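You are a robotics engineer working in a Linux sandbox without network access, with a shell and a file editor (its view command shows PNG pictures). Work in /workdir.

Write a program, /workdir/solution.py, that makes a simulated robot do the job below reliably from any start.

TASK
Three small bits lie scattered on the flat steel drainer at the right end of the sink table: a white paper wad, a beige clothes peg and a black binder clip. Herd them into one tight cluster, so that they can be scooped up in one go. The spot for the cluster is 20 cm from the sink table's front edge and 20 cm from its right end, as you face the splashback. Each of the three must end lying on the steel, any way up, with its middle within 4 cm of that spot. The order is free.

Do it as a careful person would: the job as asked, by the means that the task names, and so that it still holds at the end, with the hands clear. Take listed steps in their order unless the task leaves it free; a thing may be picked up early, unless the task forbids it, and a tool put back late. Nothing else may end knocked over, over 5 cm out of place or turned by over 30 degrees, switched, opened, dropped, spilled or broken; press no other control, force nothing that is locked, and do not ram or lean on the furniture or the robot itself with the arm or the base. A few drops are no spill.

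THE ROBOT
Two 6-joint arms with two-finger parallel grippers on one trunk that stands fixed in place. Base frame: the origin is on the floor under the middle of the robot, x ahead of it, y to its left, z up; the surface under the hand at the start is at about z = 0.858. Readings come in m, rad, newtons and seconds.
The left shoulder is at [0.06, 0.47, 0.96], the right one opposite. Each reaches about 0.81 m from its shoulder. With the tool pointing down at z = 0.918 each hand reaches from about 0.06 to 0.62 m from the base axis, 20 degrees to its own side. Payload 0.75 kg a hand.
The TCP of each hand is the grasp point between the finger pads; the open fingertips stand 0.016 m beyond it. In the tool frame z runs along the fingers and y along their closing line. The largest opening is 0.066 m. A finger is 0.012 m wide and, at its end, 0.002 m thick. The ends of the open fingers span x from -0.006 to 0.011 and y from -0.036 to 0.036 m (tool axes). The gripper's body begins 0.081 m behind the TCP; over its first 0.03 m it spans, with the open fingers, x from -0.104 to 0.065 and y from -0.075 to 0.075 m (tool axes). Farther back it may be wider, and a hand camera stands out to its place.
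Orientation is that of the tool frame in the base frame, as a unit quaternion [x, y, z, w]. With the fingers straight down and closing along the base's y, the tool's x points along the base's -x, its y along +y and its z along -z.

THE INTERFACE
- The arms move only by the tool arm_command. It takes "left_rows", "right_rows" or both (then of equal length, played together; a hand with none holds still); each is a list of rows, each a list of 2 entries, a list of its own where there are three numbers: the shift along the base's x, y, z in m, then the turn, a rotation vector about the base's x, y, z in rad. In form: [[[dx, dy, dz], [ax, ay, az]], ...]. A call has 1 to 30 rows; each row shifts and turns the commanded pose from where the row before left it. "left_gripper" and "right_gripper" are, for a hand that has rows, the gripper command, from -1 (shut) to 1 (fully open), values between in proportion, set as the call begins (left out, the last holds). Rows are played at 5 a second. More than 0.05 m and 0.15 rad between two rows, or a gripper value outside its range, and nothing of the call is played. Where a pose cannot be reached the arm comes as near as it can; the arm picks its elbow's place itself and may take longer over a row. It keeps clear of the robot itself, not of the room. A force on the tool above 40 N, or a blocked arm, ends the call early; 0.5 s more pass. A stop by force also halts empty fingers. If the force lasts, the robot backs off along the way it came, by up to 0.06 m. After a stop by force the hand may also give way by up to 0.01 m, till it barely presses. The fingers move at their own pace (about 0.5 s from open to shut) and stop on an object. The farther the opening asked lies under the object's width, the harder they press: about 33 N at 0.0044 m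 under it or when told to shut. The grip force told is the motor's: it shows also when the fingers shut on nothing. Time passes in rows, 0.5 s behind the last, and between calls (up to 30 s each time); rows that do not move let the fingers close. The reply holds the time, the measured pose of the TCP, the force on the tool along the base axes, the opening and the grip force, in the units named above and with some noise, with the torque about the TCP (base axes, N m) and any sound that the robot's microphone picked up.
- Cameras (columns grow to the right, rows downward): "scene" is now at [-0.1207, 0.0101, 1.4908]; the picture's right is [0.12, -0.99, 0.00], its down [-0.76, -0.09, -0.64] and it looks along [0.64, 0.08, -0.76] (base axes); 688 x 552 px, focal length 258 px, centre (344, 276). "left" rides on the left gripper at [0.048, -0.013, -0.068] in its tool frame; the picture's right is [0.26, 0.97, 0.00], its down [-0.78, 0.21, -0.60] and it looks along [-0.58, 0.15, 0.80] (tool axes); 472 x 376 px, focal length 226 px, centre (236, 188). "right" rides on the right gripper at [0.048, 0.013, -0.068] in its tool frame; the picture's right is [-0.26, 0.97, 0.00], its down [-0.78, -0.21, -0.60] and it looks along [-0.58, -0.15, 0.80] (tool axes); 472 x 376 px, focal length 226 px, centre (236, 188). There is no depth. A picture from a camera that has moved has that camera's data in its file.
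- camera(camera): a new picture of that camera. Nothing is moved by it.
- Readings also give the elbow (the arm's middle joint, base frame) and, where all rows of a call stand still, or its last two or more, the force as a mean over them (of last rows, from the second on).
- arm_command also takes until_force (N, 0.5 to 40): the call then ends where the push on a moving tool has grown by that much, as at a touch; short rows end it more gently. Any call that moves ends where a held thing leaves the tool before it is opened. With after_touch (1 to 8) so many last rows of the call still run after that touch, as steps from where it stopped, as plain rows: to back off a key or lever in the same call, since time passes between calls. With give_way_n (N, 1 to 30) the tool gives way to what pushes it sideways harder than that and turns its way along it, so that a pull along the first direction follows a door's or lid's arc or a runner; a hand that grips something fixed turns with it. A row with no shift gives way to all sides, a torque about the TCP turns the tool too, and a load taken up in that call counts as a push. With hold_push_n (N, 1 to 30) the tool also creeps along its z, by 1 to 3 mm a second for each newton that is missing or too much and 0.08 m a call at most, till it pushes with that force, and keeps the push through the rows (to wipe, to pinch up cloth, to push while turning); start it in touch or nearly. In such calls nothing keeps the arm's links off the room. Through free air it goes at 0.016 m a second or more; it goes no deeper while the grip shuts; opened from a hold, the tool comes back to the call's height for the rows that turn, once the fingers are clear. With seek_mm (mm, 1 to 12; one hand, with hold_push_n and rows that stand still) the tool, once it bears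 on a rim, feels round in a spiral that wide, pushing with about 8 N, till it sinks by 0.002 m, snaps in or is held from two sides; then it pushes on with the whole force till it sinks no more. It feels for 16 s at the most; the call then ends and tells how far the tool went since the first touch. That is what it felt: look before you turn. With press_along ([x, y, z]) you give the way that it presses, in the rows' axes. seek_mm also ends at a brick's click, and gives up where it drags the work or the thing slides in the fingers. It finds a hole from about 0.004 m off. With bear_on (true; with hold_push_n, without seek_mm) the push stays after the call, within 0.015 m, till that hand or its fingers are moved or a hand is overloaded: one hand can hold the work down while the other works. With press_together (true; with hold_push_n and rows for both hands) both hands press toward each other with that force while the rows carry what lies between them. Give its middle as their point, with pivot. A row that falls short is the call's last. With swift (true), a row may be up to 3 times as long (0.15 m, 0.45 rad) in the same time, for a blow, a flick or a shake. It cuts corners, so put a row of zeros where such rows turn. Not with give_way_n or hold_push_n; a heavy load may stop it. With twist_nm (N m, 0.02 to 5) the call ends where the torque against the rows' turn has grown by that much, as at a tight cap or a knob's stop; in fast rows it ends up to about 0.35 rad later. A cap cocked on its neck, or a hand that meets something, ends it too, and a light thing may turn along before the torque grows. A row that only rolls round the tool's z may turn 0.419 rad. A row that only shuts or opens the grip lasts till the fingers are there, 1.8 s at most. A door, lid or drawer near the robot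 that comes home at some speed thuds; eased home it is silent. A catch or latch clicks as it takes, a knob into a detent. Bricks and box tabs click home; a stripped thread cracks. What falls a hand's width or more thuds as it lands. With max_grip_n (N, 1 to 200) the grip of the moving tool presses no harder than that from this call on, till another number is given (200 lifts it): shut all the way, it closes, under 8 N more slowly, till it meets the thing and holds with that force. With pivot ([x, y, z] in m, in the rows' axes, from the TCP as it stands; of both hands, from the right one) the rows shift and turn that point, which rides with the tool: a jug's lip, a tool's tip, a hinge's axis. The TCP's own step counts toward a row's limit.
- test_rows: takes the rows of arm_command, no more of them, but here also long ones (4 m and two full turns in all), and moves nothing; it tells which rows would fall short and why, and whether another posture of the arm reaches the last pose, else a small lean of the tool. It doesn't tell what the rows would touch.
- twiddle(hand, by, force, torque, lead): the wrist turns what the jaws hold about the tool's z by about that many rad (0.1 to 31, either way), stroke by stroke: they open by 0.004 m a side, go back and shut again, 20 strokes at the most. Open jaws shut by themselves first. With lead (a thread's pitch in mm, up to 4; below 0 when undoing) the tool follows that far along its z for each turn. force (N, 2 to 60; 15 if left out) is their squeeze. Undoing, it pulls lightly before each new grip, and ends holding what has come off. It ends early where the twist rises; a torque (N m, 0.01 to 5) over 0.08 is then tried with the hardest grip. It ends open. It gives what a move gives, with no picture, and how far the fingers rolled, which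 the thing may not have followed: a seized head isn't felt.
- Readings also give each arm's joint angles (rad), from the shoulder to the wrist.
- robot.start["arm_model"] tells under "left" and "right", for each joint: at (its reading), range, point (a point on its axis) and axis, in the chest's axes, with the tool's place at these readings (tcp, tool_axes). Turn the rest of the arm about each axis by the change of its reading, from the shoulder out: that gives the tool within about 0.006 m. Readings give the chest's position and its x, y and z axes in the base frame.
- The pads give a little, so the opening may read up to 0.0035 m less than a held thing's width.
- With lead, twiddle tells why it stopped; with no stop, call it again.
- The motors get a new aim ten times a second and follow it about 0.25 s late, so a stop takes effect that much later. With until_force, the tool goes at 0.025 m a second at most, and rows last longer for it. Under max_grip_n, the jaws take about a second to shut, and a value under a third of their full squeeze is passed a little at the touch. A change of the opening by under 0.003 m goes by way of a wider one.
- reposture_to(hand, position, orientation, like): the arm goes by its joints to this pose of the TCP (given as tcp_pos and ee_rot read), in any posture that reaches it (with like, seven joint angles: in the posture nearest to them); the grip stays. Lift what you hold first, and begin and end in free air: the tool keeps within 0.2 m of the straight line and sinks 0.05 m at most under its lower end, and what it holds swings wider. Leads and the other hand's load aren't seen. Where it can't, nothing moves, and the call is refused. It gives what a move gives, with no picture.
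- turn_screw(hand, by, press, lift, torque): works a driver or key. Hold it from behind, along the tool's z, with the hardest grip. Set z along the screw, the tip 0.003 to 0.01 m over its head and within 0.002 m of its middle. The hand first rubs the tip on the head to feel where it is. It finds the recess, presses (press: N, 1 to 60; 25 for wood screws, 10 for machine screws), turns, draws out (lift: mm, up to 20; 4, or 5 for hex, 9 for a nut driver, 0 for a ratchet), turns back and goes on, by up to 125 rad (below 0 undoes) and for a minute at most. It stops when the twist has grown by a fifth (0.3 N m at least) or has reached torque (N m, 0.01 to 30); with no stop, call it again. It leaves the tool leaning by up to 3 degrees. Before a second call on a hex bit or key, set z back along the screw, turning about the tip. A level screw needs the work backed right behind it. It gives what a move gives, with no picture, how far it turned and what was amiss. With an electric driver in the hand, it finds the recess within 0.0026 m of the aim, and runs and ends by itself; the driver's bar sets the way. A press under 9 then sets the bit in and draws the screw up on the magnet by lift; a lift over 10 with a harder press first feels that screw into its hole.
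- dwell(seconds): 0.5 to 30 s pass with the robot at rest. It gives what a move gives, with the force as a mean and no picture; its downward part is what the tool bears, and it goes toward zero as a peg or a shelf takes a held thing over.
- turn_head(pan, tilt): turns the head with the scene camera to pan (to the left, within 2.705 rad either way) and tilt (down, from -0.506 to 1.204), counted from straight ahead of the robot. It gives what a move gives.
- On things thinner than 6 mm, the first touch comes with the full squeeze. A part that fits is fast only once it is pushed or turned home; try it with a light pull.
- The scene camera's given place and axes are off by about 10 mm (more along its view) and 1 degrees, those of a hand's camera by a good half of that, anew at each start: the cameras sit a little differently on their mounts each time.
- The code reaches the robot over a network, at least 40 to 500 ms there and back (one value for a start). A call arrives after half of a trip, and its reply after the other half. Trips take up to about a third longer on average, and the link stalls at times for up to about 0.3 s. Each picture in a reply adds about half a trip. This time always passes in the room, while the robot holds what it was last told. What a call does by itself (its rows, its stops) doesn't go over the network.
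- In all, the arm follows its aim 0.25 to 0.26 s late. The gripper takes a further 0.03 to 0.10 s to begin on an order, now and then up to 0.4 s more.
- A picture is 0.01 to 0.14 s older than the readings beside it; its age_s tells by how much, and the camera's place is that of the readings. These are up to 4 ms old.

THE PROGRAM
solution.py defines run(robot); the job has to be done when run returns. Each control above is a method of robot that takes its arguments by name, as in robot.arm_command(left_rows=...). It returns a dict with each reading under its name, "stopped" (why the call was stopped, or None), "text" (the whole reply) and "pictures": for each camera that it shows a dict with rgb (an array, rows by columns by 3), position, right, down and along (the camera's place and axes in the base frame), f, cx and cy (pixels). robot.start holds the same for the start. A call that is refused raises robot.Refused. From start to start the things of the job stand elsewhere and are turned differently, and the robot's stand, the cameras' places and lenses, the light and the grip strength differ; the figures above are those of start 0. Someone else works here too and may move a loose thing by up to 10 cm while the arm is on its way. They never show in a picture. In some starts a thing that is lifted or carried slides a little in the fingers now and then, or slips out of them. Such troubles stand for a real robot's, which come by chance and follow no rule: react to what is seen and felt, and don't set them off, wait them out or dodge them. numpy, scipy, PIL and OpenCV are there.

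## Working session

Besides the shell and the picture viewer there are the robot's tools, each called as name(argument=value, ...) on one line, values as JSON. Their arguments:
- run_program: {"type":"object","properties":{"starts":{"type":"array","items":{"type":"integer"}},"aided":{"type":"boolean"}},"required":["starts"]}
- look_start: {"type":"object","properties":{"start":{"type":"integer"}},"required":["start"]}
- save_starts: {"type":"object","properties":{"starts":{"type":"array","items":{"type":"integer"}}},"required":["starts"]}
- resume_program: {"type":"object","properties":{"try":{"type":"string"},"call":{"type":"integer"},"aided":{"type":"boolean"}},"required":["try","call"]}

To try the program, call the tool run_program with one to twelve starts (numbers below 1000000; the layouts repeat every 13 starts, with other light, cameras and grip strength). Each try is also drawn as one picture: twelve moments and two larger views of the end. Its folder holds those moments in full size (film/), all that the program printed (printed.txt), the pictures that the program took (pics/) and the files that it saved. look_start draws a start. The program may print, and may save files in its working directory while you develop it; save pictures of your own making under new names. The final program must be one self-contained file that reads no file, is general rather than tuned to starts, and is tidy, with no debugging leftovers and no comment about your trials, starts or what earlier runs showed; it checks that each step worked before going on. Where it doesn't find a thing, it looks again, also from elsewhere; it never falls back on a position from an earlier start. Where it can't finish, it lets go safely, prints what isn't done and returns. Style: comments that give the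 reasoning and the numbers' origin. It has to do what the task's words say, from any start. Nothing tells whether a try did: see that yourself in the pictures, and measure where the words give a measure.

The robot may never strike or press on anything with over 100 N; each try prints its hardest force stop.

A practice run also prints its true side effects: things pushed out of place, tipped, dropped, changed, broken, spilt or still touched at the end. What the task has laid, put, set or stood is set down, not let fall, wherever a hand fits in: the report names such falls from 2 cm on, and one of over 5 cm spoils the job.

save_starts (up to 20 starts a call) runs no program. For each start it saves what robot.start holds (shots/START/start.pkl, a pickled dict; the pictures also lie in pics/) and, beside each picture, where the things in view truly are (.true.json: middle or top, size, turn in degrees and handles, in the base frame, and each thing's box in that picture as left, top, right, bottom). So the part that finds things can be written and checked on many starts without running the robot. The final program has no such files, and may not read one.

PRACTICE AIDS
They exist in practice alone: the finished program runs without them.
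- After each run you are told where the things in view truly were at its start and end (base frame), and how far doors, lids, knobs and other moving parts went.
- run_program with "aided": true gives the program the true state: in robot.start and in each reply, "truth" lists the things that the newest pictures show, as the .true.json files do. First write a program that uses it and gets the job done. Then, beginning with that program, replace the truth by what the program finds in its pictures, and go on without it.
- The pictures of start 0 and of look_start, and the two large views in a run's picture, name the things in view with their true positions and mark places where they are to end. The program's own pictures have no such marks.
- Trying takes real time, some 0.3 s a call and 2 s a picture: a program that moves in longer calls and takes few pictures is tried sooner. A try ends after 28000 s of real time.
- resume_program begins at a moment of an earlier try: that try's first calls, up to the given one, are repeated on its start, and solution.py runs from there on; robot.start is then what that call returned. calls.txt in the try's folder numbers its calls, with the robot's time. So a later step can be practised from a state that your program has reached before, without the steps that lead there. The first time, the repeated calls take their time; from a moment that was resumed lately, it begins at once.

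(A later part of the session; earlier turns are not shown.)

View /workdir/pics/v.png

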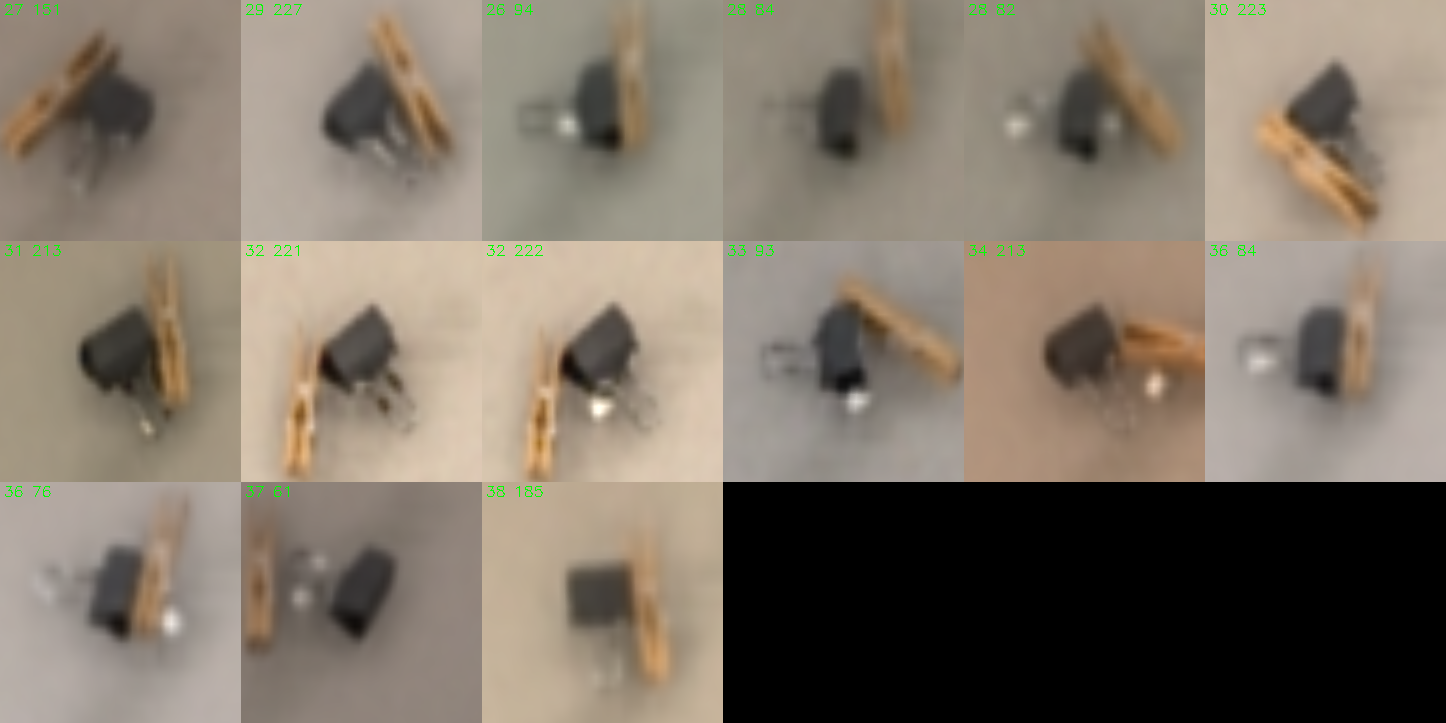

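```bash
cd /workdir; ls; ls dev; wc -l dev/p*.py; cat dev/p1_arm.py
```

```text
dev
pics
runs
shots
solution.py
start0
tab.py
a1.py
a10.py
a11.py
a2.py
a3.py
a4.py
a5.py
a6.py
a7.py
a8.py
a9.py
dbg.py
e1.py
e2.py
e3.py
e4.py
harness.py
head.py
head2.py
kin.py
load.py
mk.sh
mkset.py
mont.py
p1_arm.py
p2_see.py
p3_bits.py
p4_plan.py
p5_job.py
pics.py
rep.py
t1.py
t10.py
t11.py
t12.py
t2.py
t3.py
t4.py
t5.py
t6.py
t7.py
t8.py
t9.py
  174 dev/p1_arm.py
  187 dev/p2_see.py
  189 dev/p3_bits.py
  125 dev/p4_plan.py
  251 dev/p5_job.py
   27 dev/pics.py
  953 total
from dataclasses import dataclass, replace
from functools import cached_property

import cv2
import numpy as np
from scipy import ndimage, optimize
from scipy.spatial.transform import Rotation

STEEL_Z = 0.858
UP = np.array([0.0, 0.0, 1.0])
LOOK_HEIGHT, TRAVEL_HEIGHT = 0.037, 0.09
MAX_LEAN, MAX_ROLL, EASY_REACH, FULL_REACH = np.radians(35), np.radians(162), 0.565, 0.595
LANDING_GAP, LONGEST_STROKE, NEAR_ENOUGH = 0.012, 0.083, 0.028
PARKS = {"left": (0.28, 0.42, 1.09), "right": (0.25, -0.30, 1.09)}
HEAD_POSES = [(0.0, 0.9), (0.2, 1.05), (-0.2, 0.75)]


def unit(angle):
    return np.stack([np.cos(angle), np.sin(angle)], -1)


def left_of(v):
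    return np.stack([-v[..., 1], v[..., 0]], -1)


def bearing(v):
    return np.arctan2(v[..., 1], v[..., 0])


def wrap(angle):
    return (angle + np.pi) % (2 * np.pi) - np.pi


def turn(vector):
    return Rotation.from_rotvec(vector).as_matrix()


def turn_between(a, b):
    """Rotation vector, in base axes, that takes orientation a to b."""
    return Rotation.from_matrix(b @ a.T).as_rotvec()


def tool_axes(facing, lean=(0.0, 0.0)):
    """Fingers down, the hand camera looking towards `facing`; then the tips swung out by the angle vector `lean`."""
    ahead = np.append(unit(facing), 0.0)
    upright = np.column_stack([-ahead, np.cross(UP, ahead), -UP])
    return turn([lean[1], -lean[0], 0.0]) @ upright


class Blocked(Exception):
    """An arm did not get where it was sent."""


class Arm:
    """One arm, steered by the point midway between its fingertips."""

    TIP = np.array([0.0, 0.0, 0.016])   # fingertips beyond the TCP
    JOINTS = [0, 1, 3, 4, 5, 6]         # the third of the seven readings is a dummy
    OPEN = 0.066

    def __init__(self, robot, side):
        self.robot, self.side = robot, side
        start = robot.start
        model = start["arm_model"][side]
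        chest, origin = np.array(start["chest axes"]).T, np.array(start["chest position"])
        self.zero = np.array(model["at"])[self.JOINTS]
        self.pivots = np.array(model["point"])[self.JOINTS] @ chest.T + origin
        self.axes = np.array(model["axis"])[self.JOINTS] @ chest.T
        self.axes /= np.linalg.norm(self.axes, axis=1, keepdims=True)
        self.tcp0 = chest @ model["tcp"] + origin
        self.rot0 = Rotation.from_matrix(chest @ np.array(model["tool_axes"]).T).as_matrix()
        self.shoulder = self.pivots[1]
        self.hand_length = np.linalg.norm(self.tcp0 + self.rot0 @ self.TIP - self.pivots[4])
        self.offset = np.zeros(2)
        self.read(start)
        self.sag = np.array([0.0, 0.0025, 0.004, 0.0, 0.004, 0.0])    # middle of the dead bands, refined on the way
        self.aim = self.q - self.dead_band(self.q)[1]                 # joint angles of the commanded pose

    def forward(self, q):
        """TCP, tool axes and Jacobian at joint angles q."""
        rot, shift, columns = np.eye(3), np.zeros(3), []
        for pivot, axis, angle in zip(self.pivots, self.axes, q - self.zero):
            columns.append((rot @ pivot + shift, rot @ axis))
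            step = turn(axis * angle)
            shift = shift + rot @ (pivot - step @ pivot)
            rot = rot @ step
        tcp = rot @ self.tcp0 + shift
        return tcp, rot @ self.rot0, np.array([[*np.cross(a, tcp - p), *a] for p, a in columns]).T

    def inverse(self, tip, rot, q):
        """Joint angles nearest to q that put the fingertips at this pose."""
        q = np.array(q, float)
        for _ in range(40):
            tcp, now, jac = self.forward(q)
            miss = np.append(tip - rot @ self.TIP - tcp, turn_between(now, rot))
            if np.abs(miss).max() < 1e-5:
                return q
            step = np.linalg.solve(jac.T @ jac + 1e-6 * np.eye(6), jac.T @ miss)
            q += step * min(1.0, 0.3 / np.abs(step).max())
        raise Blocked(f"the {self.side} arm cannot reach {np.round(tip, 3)}")

    def read(self, reply):
        self.rot = Rotation.from_quat(reply[self.side + "_ee_rot"]).as_matrix()
        self.tip = np.array(reply[self.side + "_tcp_pos"]) + self.rot @ self.TIP
        self.lift = reply[self.side + "_ft_force"][2]
        self.width = reply[self.side + "_width"]
        self.q = np.array(reply[self.side + "_joint angles"])[self.JOINTS]
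        try:    # the pose reads finer than the joint angles do
            self.q = self.inverse(self.tip, self.rot, self.q)
        except Blocked:
            pass

    def dead_band(self, q):
        """Half width and middle of each joint's dead band (rad), as measured by swinging the joints to and fro.

        The shoulder's grows with its load, that is with the hand's distance."""
        far = np.linalg.norm((self.forward(q)[0] - self.shoulder)[:2])
        half = np.array([0.0025, 0.008 + 0.026 * far, 0.007, 0.004, 0.006, 0.002])
        return half, self.sag + [0.0, 0.037 * far, 0.0, 0.0, 0.0, 0.0]

    def follow(self, path, width=None, free=True):
        """Play a list of joint vectors, one a row, leading each joint by its dead band."""
        half, middle = self.dead_band(self.q)
        side = np.clip((self.q - self.aim - middle) / half, -1, 1)
        aims, before = [], self.q
        for q in path:
            # A joint that hardly has to move is left in peace: 3 mrad are under 2 mm at the tips.
            sure = np.clip(np.abs(q - before) * len(path) / 0.003, 0, 1)
            side = side * (1 - sure) - sure * np.sign(q - before)
            half, middle = self.dead_band(q)
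            if not aims:    # the first rows only take up the slack
                aims = list(np.linspace(self.aim, before - self.dead_band(before)[1] - side * half, 4)[1:])
            aims.append(q - middle - side * half)
            before = q
        rows = []
        tcp, rot, _ = self.forward(self.aim)
        for aim in aims:
            next_tcp, next_rot, _ = self.forward(aim)
            shift, swing = next_tcp - tcp, turn_between(rot, next_rot)
            parts = int(max(np.linalg.norm(shift) / 0.049, np.linalg.norm(swing) / 0.147)) + 1
            rows += [[(shift / parts).tolist(), (swing / parts).tolist()]] * parts
            tcp, rot = next_tcp, next_rot
        grip = {} if width is None else {self.side + "_gripper": 2 * width / self.OPEN - 1}
        for first in range(0, len(rows), 30):
            reply = self.robot.arm_command(**{self.side + "_rows": rows[first:first + 30]}, **grip)
            self.read(reply)
            if reply["stopped"]:
                self.aim = self.q.copy()
                raise Blocked(f"the {self.side} arm was stopped: {reply['stopped']}")
        self.aim = aims[-1]
        if free:
            self.sag += self.q - path[-1]

    def line(self, tip, rot, pace=0.015, **how):
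        """Straight to a pose, `pace` metres a row."""
        shift, swing = np.asarray(tip) - self.tip, turn_between(self.rot, rot)
        rows = int(max(np.linalg.norm(shift) / pace, np.linalg.norm(swing) / 0.1)) + 1
        path = [self.q]
        for part in np.arange(1, rows + 1) / rows:
            path.append(self.inverse(self.tip + part * shift, turn(part * swing) @ self.rot, path[-1]))
        self.follow(path[1:], **how)

    def joints_for(self, tip, rot):
        """Joint angles for a pose, elbow up and the wrist's roll within half a turn of its middle."""
        mirror = -self.axes[0, 2]
        out = bearing(np.asarray(tip) - self.shoulder)
        seed = np.array([-mirror * out, 0.4, 1.4, 0.0, 1.3, mirror * wrap(bearing(-rot[:, 0]) - out)])
        return self.inverse(tip, rot, seed)

    def swing(self, tip, rot, **how):
        """To a pose by the joints, which keeps the way within reach and the wrist within its range."""
        goal = self.joints_for(tip, rot)
        rows = int(np.abs((goal - self.q) * [1, 1, 1, 1, 1, 0.7]).max() / 0.09) + 2
        self.follow(list(np.linspace(self.q, goal, rows + 1)[1:]), **how)
```

```bash
cd /workdir; cat dev/p2_see.py
```

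```text
class View:
    """A picture and its camera. Brightness is kept as its logarithm, so that contrasts do not depend on the light."""

    def __init__(self, picture):
        self.log = cv2.GaussianBlur(np.log(picture["rgb"].astype(np.float32) + 8), (0, 0), 0.7)
        self.origin = np.array(picture["position"], float)
        self.axes = np.array([picture["right"], picture["down"], picture["along"]], float)
        self.focal = picture["f"]
        self.centre = np.array([picture["cx"], picture["cy"]]) - 0.5
        self.hidden = np.zeros(self.log.shape[:2], np.float32)

    def project(self, rays, axes):
        seen = rays @ axes.T
        return self.centre + self.focal * seen[..., :2] / np.maximum(seen[..., 2:], 1e-3)

    def sample(self, image, pixels, outside=None):
        flat = pixels.reshape(-1, pixels.shape[-2], 2).astype(np.float32)
        border = dict(borderMode=cv2.BORDER_REPLICATE) if outside is None else dict(borderValue=outside)
        values = cv2.remap(image, flat, None, cv2.INTER_LINEAR, **border)
        return values.reshape(pixels.shape[:-1] + image.shape[2:])

    def on_steel(self, xy):
        return self.project(np.concatenate([xy, np.full(xy.shape[:-1] + (1,), STEEL_Z)], -1) - self.origin, self.axes)

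    def move(self, table, onto):
        """Shift and turn the camera so that the table, as fitted to this picture, comes to lie on an earlier fit."""
        self.origin[:2] = onto.to_base(table.to_own(self.origin[:2]))
        self.axes = self.axes @ turn((onto.yaw - table.yaw) * UP).T

    def to_steel(self, pixels):
        rays = np.concatenate([(pixels - self.centre) / self.focal, np.ones(pixels.shape[:-1] + (1,))], -1) @ self.axes
        return self.origin[:2] + rays[..., :2] * (STEEL_Z - self.origin[2]) / rays[..., 2:]


def grid(*steps):
    return np.stack(np.meshgrid(*steps, indexing="ij"), -1)


class HandCamera:
    """A hand's camera. It sits some millimetres off its given place, so it is placed by the fingers that it sees."""

    # A finger's outline, fitted to pictures of it: down its outer edge on the camera's side, along its end and up
    # its inner edge. Tool x, distance outwards from the pad, tool z from the end.
    FINGER = np.array([[0.0154, 0.008, -0.03], [0.008, -0.001, 0], [-0.003, -0.0005, 0], [-0.0115, -0.0005, -0.05]])

    def __init__(self, arm, picture):
        view = View(picture)
        self.axes = view.axes @ arm.rot                 # both in the tool's axes, from between the fingertips
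        self.given = (view.origin - arm.tip) @ arm.rot
        self.brightest = view.log.mean(-1)
        self.shift = np.zeros(3)

    def outlines(self, width):
        return np.array([(self.FINGER + [0, width / 2, 0]) * [1, side, 1] for side in (-1, 1)])

    def settle(self, view):
        """Move the camera till the open fingers' outline lies on that of the parts that are dark in every picture."""
        self.brightest = np.maximum(self.brightest, view.log.mean(-1))
        ends = self.outlines(Arm.OPEN)
        parts = np.linspace(0.08, 0.92, 8)[:, None, None, None]
        points = ends[:, :-1] + parts * np.diff(ends, axis=1)
        outward = unit(bearing(left_of(np.diff(view.project(ends - self.given, self.axes), axis=1))))
        outward *= np.array([-1, 1])[:, None, None]
        self.shift = np.zeros(3)
        for step, count, gap in ((0.002, 10, 4.0), (0.0005, 5, 1.5)):
            shifts = self.shift + step * grid(*[np.arange(-count, count + 1)] * 3).reshape(-1, 3)
            pixels = view.project(points - self.given - shifts[:, None, None, None], self.axes)
            inside, outside = (view.sample(self.brightest, (pixels + way * gap * outward).reshape(len(shifts), -1, 2))
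                               for way in (-1, 1))
            self.shift = shifts[np.tanh((outside - inside) / 0.6).sum(1).argmax()]

    def view(self, picture, width):
        """The picture as seen from where the camera truly is, with the fingers masked."""
        view = View(picture)
        if width > Arm.OPEN - 0.001:
            self.settle(view)
        for outline in view.project(self.outlines(width) - self.given - self.shift, self.axes):
            top, low = (tip + 10 * (far - tip) for tip, far in (outline[[1, 0]], outline[[2, 3]]))
            cv2.fillPoly(view.hidden, [np.array([top, outline[1], outline[2], low], np.int32)], 1.0)
        view.origin += self.shift @ self.axes.T @ view.axes
        return view


class Table:
    """The sink table's top. Its own coordinates: (from the front edge, from the right end)."""

    SPOT = np.array([0.20, 0.20])
    # The basin's front right corner, its back rim and its corner radius, as measured in top views of the table.
    BASIN, BASIN_BACK, BASIN_RADIUS = np.array([0.065, 0.41]), 0.575, 0.08
    DEPTH = 0.70
    # Straight stretches of the outline: from, to, and the direction in which the steel lies.
    EDGES = [((0.0, 0.02), (0.0, 0.62), (1, 0)), ((0.02, 0.0), (0.62, 0.0), (0, 1)),
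             ((0.15, BASIN[1]), (0.48, BASIN[1]), (0, -1)), ((BASIN[0], 0.50), (BASIN[0], 0.66), (-1, 0))]

    def __init__(self, corner, yaw):
        self.corner, self.yaw = np.array(corner), yaw
        self.axes = np.array([unit(yaw), left_of(unit(yaw))])
        self.spot = self.to_base(self.SPOT)

    def to_base(self, own):
        return self.corner + own @ self.axes

    def to_own(self, xy):
        return (xy - self.corner) @ self.axes.T

    def room(self, xy):
        """How far points lie inside the steel, from its edges and from the basin; negative off it."""
        u, v = np.moveaxis(self.to_own(xy), -1, 0)
        r = self.BASIN_RADIUS
        du, dv = np.maximum(self.BASIN[0] + r - u, u - self.BASIN_BACK + r), self.BASIN[1] + r - v
        basin = np.hypot(np.maximum(du, 0), np.maximum(dv, 0)) + np.minimum(np.maximum(du, dv), 0) - r
        return np.minimum.reduce([u, v, basin, self.DEPTH - u])

    def may_hold(self, xy, margin):
        """On the drainer, or on the strip that leads from it along the front of the basin."""
        u, v = np.moveaxis(self.to_own(xy), -1, 0)
        return (self.room(xy) > margin) & ((v < self.BASIN[1] + 0.02) | (u < self.BASIN[0] + self.BASIN_RADIUS))

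    @classmethod
    def outline(cls):
        """Points every 2 cm along the edges, and the inward direction at each."""
        points = [np.linspace(a, b, int(np.hypot(*np.subtract(b, a)) / 0.02) + 1) for a, b, _ in cls.EDGES]
        inward = [np.tile(edge[2], (len(p), 1)) for edge, p in zip(cls.EDGES, points)]
        return np.concatenate(points), np.concatenate(inward).astype(float)

    @classmethod
    def roughly(cls, view):
        """Slide the outline over a top view: edges on it, plain steel just inside it."""
        cell = 0.003
        points, inward = cls.outline()
        near = points[:, 0] < 0.45    # farther back the camera's error stretches the view too much
        cells = grid(np.arange(0.0, 1.0, cell), np.arange(-0.5, 0.7, cell))
        best = (-np.inf, None)
        for yaw in np.radians(np.arange(-10, 11, 2)):
            frame = cls((0, 0), yaw)
            top = view.sample(view.log, view.on_steel(frame.to_base(cells)))
            score = 0
            for axis in (0, 1):
                slope = ndimage.gaussian_filter(top, (1, 1, 0), order=(1 - axis, axis, 0))
                edge = np.minimum(np.abs(slope).max(-1) / 0.02, 1)
                on, beside = np.zeros((2, 170, 240), np.float32)
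                for p, n in zip(points[near], inward[near]):
                    if n[axis]:
                        on[tuple(np.round(p / cell).astype(int))] += 1
                        for gap in (0.015, 0.025, 0.035):
                            beside[tuple(np.round((p + gap * n) / cell).astype(int))] += 1 / 3
                score = score + cv2.matchTemplate(edge, on - beside, cv2.TM_CCORR)
            at = np.unravel_index(score.argmax(), score.shape)
            if score[at] > best[0]:
                best = (score[at], cls(frame.to_base(cells[at]), yaw))
        return best[1]

    @classmethod
    def find(cls, view):
        """Fit the outline to a scene picture and correct the view's tilt and height by it. None if it does not fit."""
        table = cls.roughly(view)
        points, inward = cls.outline()
        origin, axes = view.origin.copy(), view.axes.copy()
        across, along = np.arange(0.022, -0.016, -0.001), np.linspace(-0.01, 0.01, 7)
        strips = (points[:, None, None] + across[:, None, None] * inward[:, None, None]
                  + along[:, None] * left_of(inward)[:, None, None])
        fit = np.array([*table.corner, table.yaw, 0.0, 0.0, 0.0])

        def adopt(fit):
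            view.axes, view.origin = axes @ turn([fit[3], fit[4], 0]).T, origin + fit[5] * UP
            return cls(fit[:2], fit[2])

        for _ in range(3):
            # Walking outwards over the plain steel, the first marked change is the edge, whatever lies beyond it.
            profile = view.sample(view.log, view.on_steel(table.to_base(strips))).mean(2)
            slope = np.abs(ndimage.gaussian_filter1d(profile, 1.2, axis=1, order=1)).max(-1)
            marked = (slope > np.maximum(0.006, 0.25 * slope.max(1, keepdims=True))) & (slope > np.roll(slope, -1, 1))
            found = marked.any(1)
            pixels = view.on_steel(table.to_base(points + across[marked.argmax(1), None] * inward))[found]

            def misses(fit):
                # The camera is known to about 1 degree and 1 cm; an edge is found to about 1.5 mm.
                off = adopt(fit).to_own(view.to_steel(pixels)) - points[found]
                return np.append((off * inward[found]).sum(1) / 0.0015, fit[3:] / [0.017, 0.017, 0.012])

            fit = optimize.least_squares(misses, fit, loss="cauchy", x_scale=0.01).x
            table = adopt(fit)
        good = np.zeros(len(points), bool)
        good[found] = np.abs(misses(fit)[:-3]) < 2.5
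        return table if min(good[inward[:, 0] > 0].mean(), good[inward[:, 1] > 0].mean(), good.mean()) > 0.5 else None
```

```bash
cd /workdir; cat dev/p3_bits.py
```

```text
def box(x, y, z):
    return grid(x, y, z).reshape(-1, 3)


class TopView:
    """A square of the steel's plane as seen from above, for sliding shapes over it."""

    BORDER = 0.07    # the longest bit reaches this far from its centre, with its height seen aslant

    def __init__(self, view, centre, reach, cell):
        self.view, self.centre, self.cell = view, np.array(centre), cell
        self.border, half = round(self.BORDER / cell), round(reach / cell)
        steps = np.arange(-half - self.border, half + self.border + 1) * cell
        self.size = 2 * half + 1
        everywhere = self.centre + grid(steps, steps)
        self.places = self.at(everywhere, (0, 0))
        self.pixels = view.on_steel(everywhere)
        self.shown = view.sample(cv2.dilate(view.hidden, np.ones((9, 9))), self.pixels, outside=1.0) < 0.5
        self.grain = np.linalg.norm(view.origin - [*centre, STEEL_Z]) / view.focal    # a pixel's size on the steel

    def look_up(self, image, blur):
        return self.view.sample(cv2.GaussianBlur(image, (0, 0), blur / self.grain), self.pixels)

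    def steps(self, image, floor):
        """The sharp edges of an image, as vectors up each step and as long as it is high.

        Slopes under `floor` a pixel are left out, and with them the steel's reflections, which are all blurred."""
        slope = np.stack(np.gradient(image)[::-1], -1)
        slope *= np.maximum(1 - floor / (np.linalg.norm(slope, axis=-1, keepdims=True) + 1e-6), 0)
        slack = 0.0015    # a bit's outline is known no better than this
        slope = self.look_up(slope, slack) * self.shown[..., None]
        along = np.stack([(slope * way).sum(-1) for way in np.gradient(self.pixels, self.cell, axis=(0, 1))], -1)
        return (along * np.sqrt(2 * np.pi) * np.hypot(slack, self.grain)).astype(np.float32)

    @cached_property
    def light_steps(self):
        return self.steps(self.view.log.mean(-1), 0.025)

    @cached_property
    def orange_steps(self):
        return self.steps(self.view.log[..., 0] - self.view.log[..., 2], 0.005)

    @cached_property
    def white(self):
        """Brighter than the surroundings, in the colour that the peg lacks."""
        return self.look_up(self.view.log[..., 2], 0.0005) - self.look_up(self.view.log[..., 2], 0.008)

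    @cached_property
    def lines(self):
        """1 on thin lines, bright or dark, and 0 on plain steel."""
        grey = self.view.log.mean(-1)
        fine = np.abs(grey - cv2.GaussianBlur(grey, (0, 0), 2.0))
        return np.minimum(self.look_up(fine, 0.0012) / 0.06, 1) * self.shown

    def at(self, field, offset):
        """The field's values at this offset from every candidate place."""
        i, j = (min(max(self.border + round(o / self.cell), 0), 2 * self.border) for o in offset)
        return field[i:i + self.size, j:j + self.size]


class Bit:
    """One of the three things: the centre on which it slides, and the direction of its long axis."""

    MIDDLE = 0.0    # how far its middle lies ahead of that centre

    def __init__(self, xy, yaw, score=0.0):
        self.xy, self.yaw, self.score = np.array(xy), yaw, score

    @property
    def middle(self):
        return self.xy + self.MIDDLE * unit(self.yaw)

    @staticmethod
    def place(points, xy, yaw):
        return xy + points[..., :1] * unit(yaw) + points[..., 1:2] * left_of(unit(yaw))

    def discs(self):
        """Its footprint as a row of discs: centres and radii."""
        return self.place(self.DISCS, self.xy, self.yaw), self.DISCS[:, 2]

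    def gap_to(self, points):
        centres, radii = self.discs()
        return (np.linalg.norm(points[..., None, :] - centres, axis=-1) - radii).min(-1)

    def detour(self, target):
        """How much longer than the straight line its way to the target is."""
        return 0.0

    @classmethod
    def seen_at(cls, top, points, yaw):
        """Where raised points of the thing show on the steel's plane, relative to its centre."""
        eye, height = top.view.origin[:2], top.view.origin[2] - STEEL_Z
        return eye + (cls.place(points, top.centre, yaw) - eye) * height / (height - points[:, 2:]) - top.centre

    @classmethod
    def outlined(cls, top, steps, yaw, height):
        """Share of the body's outline along which there is a step of this height inwards."""
        hull = cv2.convexHull(cls.seen_at(top, cls.BODY, yaw).astype(np.float32))[:, 0].astype(float)
        sides = np.roll(hull, -1, 0) - hull
        lengths = np.linalg.norm(sides, axis=1)
        ends = np.cumsum(lengths)
        way = (np.arange(32) + 0.5) / 32 * ends[-1]
        i = np.searchsorted(ends, way)
        tangents = sides[i] / lengths[i, None]
        points = hull[i] + tangents * (way - ends[i] + lengths[i])[:, None]
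        inward = (left_of(tangents) / height).astype(np.float32)
        return np.mean([np.tanh(top.at(steps, p) @ n) for p, n in zip(points, inward)], axis=0)

    @classmethod
    def find(cls, view, table, centre, radius, others=(), slack=0.0):
        """The best match within `radius` of `centre`, apart from the things in `others`; None if it is a poor one."""
        best = cls(centre, 0.0)
        for cell, reach, yaws in ((0.002, radius, cls.YAWS), (0.001, 0.01, cls.YAWS), (0.0005, 0.004, cls.FINE_YAWS)):
            top = TopView(view, best.xy, reach, cell)
            allowed = table.may_hold(top.places, cls.MARGIN - slack) & top.at(top.shown, (0, 0))
            for other in others:
                allowed &= other.gap_to(top.places) > 0.002
            yaws = yaws + (best.yaw if yaws is cls.FINE_YAWS else 0)
            scores = np.array([np.where(allowed, cls.match(top, yaw), -1) for yaw in yaws])
            k, i, j = np.unravel_index(scores.argmax(), scores.shape)
            best = cls(top.places[i, j], yaws[k], scores[k, i, j])
        return best if best.score > cls.SURE else None


class Peg(Bit):
    name = "clothes peg"
    BODY = box((-0.036, 0.036), (-0.006, 0.006), (0.0, 0.010))
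    DISCS = np.array([[x, 0, 0.0065] for x in np.linspace(-0.03, 0.03, 9)])
    YAWS, FINE_YAWS = np.radians(np.arange(0, 180, 6)), np.radians(np.arange(-4, 5, 2))
    MARGIN, SURE = 0.0, 0.36

    @classmethod
    def match(cls, top, yaw):
        return cls.outlined(top, top.orange_steps, yaw, 0.3)

    def cradle(self, heading):
        """Pushed on its side it swings round till it lies against both fingers. Pushed end on it slips past."""
        slant = abs(wrap(2 * (self.yaw - heading) + np.pi)) / 2
        return None if slant > np.radians(38) else (0.030, heading + np.pi / 2, 0.003 * slant ** 2)

    def detour(self, target):
        """A target that lies off its end takes a curve, since each stroke turns the peg only so far."""
        along, across = np.abs((target - self.xy) @ np.array([unit(self.yaw), left_of(unit(self.yaw))]).T)
        return min(0.6 * max(0.0, along - 0.6 * across - 0.01), 0.02)


class Clip(Bit):
    name = "binder clip"
    # x runs from the centre of the black body to the wire handles, which lie flat at half its height.
    MIDDLE = 0.016
    BODY = np.vstack([box((-0.0105,), (-0.016, 0.016), (0.001, 0.016)), box((0.006,), (-0.016, 0.016), (0.015,)),
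                      box((0.010,), (-0.016, 0.016), (0.005,))])
    WIRE = np.vstack([box(np.linspace(0.018, 0.039, 6), (-0.006, 0.006), (0.007,)), [0.042, 0, 0.007]])
    DISCS = np.array([[0, y, 0.012] for y in (-0.007, 0.007)] + [[x, 0, 0.007] for x in (0.016, 0.026, 0.036)])
    YAWS, FINE_YAWS = np.radians(np.arange(0, 360, 10)), np.radians(np.arange(-6, 7, 3))
    MARGIN, SURE = 0.0, 0.45

    @classmethod
    def match(cls, top, yaw):
        wire = sum(top.at(top.lines, p) for p in cls.seen_at(top, cls.WIRE, yaw)) / len(cls.WIRE)
        return 0.75 * cls.outlined(top, top.light_steps, yaw, -0.3) + 0.25 * wire

    def cradle(self, heading):
        return 0.014, self.yaw, 0.0


class Wad(Bit):
    name = "paper wad"
    BODY = np.array([[*0.0055 * unit(k * np.pi / 6), z] for k in range(12) for z in (0.004, 0.007)])
    DISCS = np.array([[0, 0, 0.0075]])
    YAWS, FINE_YAWS = np.zeros(1), np.zeros(1)
    MARGIN, SURE = 0.008, 0.33

    @classmethod
    def match(cls, top, yaw):
        """A spot that is whiter than the steel on nearly every side; edges and glare are not."""
        middle = cls.seen_at(top, np.array([[0, 0, 0.006]]), yaw)[0]
        around = unit(np.arange(12) * np.pi / 6)
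        inner = sum(top.at(top.white, middle + r * d) for d in around for r in (0.002, 0.004)) / 24
        ring = np.sort([top.at(top.white, middle + 0.012 * d) for d in around], axis=0)
        return inner - ring[-3:].mean(0) + 0.3 * cls.outlined(top, top.light_steps, yaw, 0.1)

    def cradle(self, heading):
        return 0.006, 0.0, 0.0


KINDS = (Peg, Clip, Wad)
```

```bash
cd /workdir; cat dev/p4_plan.py
```

```text
def free_run(movers, still, heading):
    """How far one set of discs can slide along `heading` before it meets another."""
    apart = still[0] - movers[0][:, None]
    ahead, aside = apart @ unit(heading), apart @ left_of(unit(heading))
    chord = (movers[1][:, None] + still[1]) ** 2 - aside ** 2
    meets = (chord > 0) & (ahead > 0)
    return max(0.0, (ahead[meets] - np.sqrt(chord[meets])).min()) if meets.any() else np.inf


def finger_discs(tip, heading, width):
    """The fingertips' footprint up to a bit's height; they stand 3 mm ahead of the tool's axis."""
    corners = grid((-0.001, 0.007), (-width / 2 - 0.002, width / 2 + 0.002)).reshape(-1, 2)
    return Bit.place(corners, tip, heading), np.full(4, 0.003)


def posture(arm, heading, width, places, height=LOOK_HEIGHT):
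    """The easiest way to hold the hand over all these places, its camera ahead of the fingers.

    Returns the strain, from 0 for an upright hand and a well bent elbow to about 1, and the tool's axes."""
    # A lean across the stroke lifts one finger; 4.5 mm keep it well below the top of the lowest bit.
    across = min(np.arcsin(0.0045 / (width + 0.002)), 0.3)
    leans = Bit.place(grid(np.linspace(-MAX_LEAN, MAX_LEAN, 31), np.linspace(-across, across, 7)).reshape(-1, 2), 0, heading)
    size = np.linalg.norm(leans, axis=1)
    wrists = (places + arm.offset)[:, None] - arm.hand_length * np.sinc(size / np.pi)[:, None] * leans - arm.shoulder[:2]
    rise = STEEL_Z + height + arm.hand_length * np.cos(size) - arm.shoulder[2]
    stretch = (np.hypot(np.linalg.norm(wrists, axis=-1), rise).max(0) - EASY_REACH) / (FULL_REACH - EASY_REACH)
    strain = np.where((stretch < 1) & (size <= MAX_LEAN), 0.35 * (size / MAX_LEAN) ** 2 + 0.55 * np.maximum(stretch, 0) ** 2, np.inf)
    out = bearing(places.mean(0) - arm.shoulder[:2])
    facing = out + np.clip(wrap(heading + np.pi - out), -MAX_ROLL, MAX_ROLL)
    return strain.min(), tool_axes(facing, leans[strain.argmin()])


@dataclass
class Stroke:
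    """A straight push with two fingertips side by side."""
    kind: type
    heading: float
    width: float
    start: np.ndarray
    end: np.ndarray
    after: dict                # where the bits will then lie
    gain: float                # how much nearer that brings them, less its risks
    feel: np.ndarray = None    # where the fingers feel for the steel's height
    arm: Arm = None
    rot: np.ndarray = None


class Planner:
    """Chooses the next stroke on one bit."""

    def __init__(self, table, arms, bits, kind, targets):
        self.table, self.arms, self.bits, self.kind, self.targets = table, arms, bits, kind, targets

    def to_go(self, bit):
        """A bit's way to its target. It flattens out within 3 cm, so that the worst placed bit counts most."""
        target = self.targets[type(bit)]
        far = np.linalg.norm(bit.middle - target)
        # Beyond 0.6 m from both shoulders few directions can be pushed in, so it is drawn in from there first.
        remote = max(0.0, min(np.linalg.norm(bit.xy - arm.shoulder[:2]) for arm in self.arms) - 0.6)
        return 0.1 * far + 0.9 * (far - 0.02 if far > 0.03 else 0.01 * (far / 0.03) ** 3) + bit.detour(target) + 2 * remote

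    def safe(self, bit, heading, length):
        """A bit within 25 mm of an edge may only be moved away from it, at about 35 degrees or more."""
        way = np.linspace(0, length, 9)
        room = self.table.room(bit.xy + way[:, None] * unit(heading))
        return (room > np.minimum(room[0] + 0.55 * way, 0.025) - 0.001).all()

    def strokes(self, heading):
        """The safe strokes in one direction, whichever arm may make them."""
        kind, bit = self.kind, self.bits[self.kind]
        others = [other for other in self.bits.values() if other is not bit]
        cradle = bit.cradle(heading)
        if cradle is None:
            return
        width, yaw, risk = cradle
        ahead, settled = unit(heading), kind(bit.xy, yaw)
        afar = finger_discs(bit.xy - 0.1 * ahead, heading, width)
        first, last = (min(free_run(afar, pose.discs(), heading) - 0.1, -0.01) for pose in (bit, settled))
        start = bit.xy + (first - LANDING_GAP) * ahead
        fingers = finger_discs(start, heading, width)
        if any(other.gap_to(fingers[0]).min() < 0.009 for other in others):
            return
        runs = [min(free_run(bit.discs(), other.discs(), heading), free_run(settled.discs(), other.discs(), heading),
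                    free_run(fingers, other.discs(), heading) - (last - first + LANDING_GAP)) for other in others]
        now = {type(thing): self.to_go(thing) for thing in self.bits.values()}
        for length in np.arange(0.006 + last - first, LONGEST_STROKE, 0.004):    # it also moves while it settles
            if not self.safe(bit, heading, length):
                return
            after = {kind: kind(bit.xy + length * ahead, yaw)}
            gain = now[kind] - self.to_go(after[kind]) - risk
            for other, run in zip(others, runs):
                shove = length - run    # what is in the way is taken to slide straight ahead
                if shove > 0:
                    after[type(other)] = moved = type(other)(other.xy + shove * ahead, other.yaw)
                    gain += min(now[type(other)] - self.to_go(moved), 0.0)
                    gain -= 0.12 * shove if self.safe(other, heading, shove) else np.inf
            if gain > 0:
                yield Stroke(kind, heading, width, start, bit.xy + (last + length) * ahead, after, gain)

    def footing(self, stroke):
        """The stroke's start if that is well on the steel, or else the nearest clear place that is."""
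        margin = stroke.width / 2 + 0.015
        if self.table.room(stroke.start) > margin:
            return stroke.start
        places = stroke.start + 0.01 * grid(*[np.arange(-15, 16)] * 2).reshape(-1, 2)
        clear = np.min([self.table.room(places), *(bit.gap_to(places) for bit in self.bits.values())], axis=0) > margin
        return places[np.where(clear, np.linalg.norm(places - stroke.start, axis=1), np.inf).argmin()]

    def best(self, busy):
        """The most useful stroke within reach, or None. Strain costs, and so does changing from the `busy` arm."""
        best = None
        strokes = [stroke for heading in np.radians(np.arange(0, 360, 5)) for stroke in self.strokes(heading)]
        for stroke in sorted(strokes, key=lambda stroke: -stroke.gain):
            if best and stroke.gain < best.gain:
                break
            feel = self.footing(stroke)
            places = np.array([feel, stroke.start, stroke.end, self.bits[self.kind].middle, stroke.after[self.kind].middle])
            for arm in self.arms:
                strain, rot = posture(arm, stroke.heading, stroke.width, places)
                gain = stroke.gain * (1 - strain) * (1.0 if arm is busy else 0.85)
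                if gain > (best.gain if best else 0.0):
                    best = replace(stroke, gain=gain, feel=feel, arm=arm, rot=rot)
        return best
```

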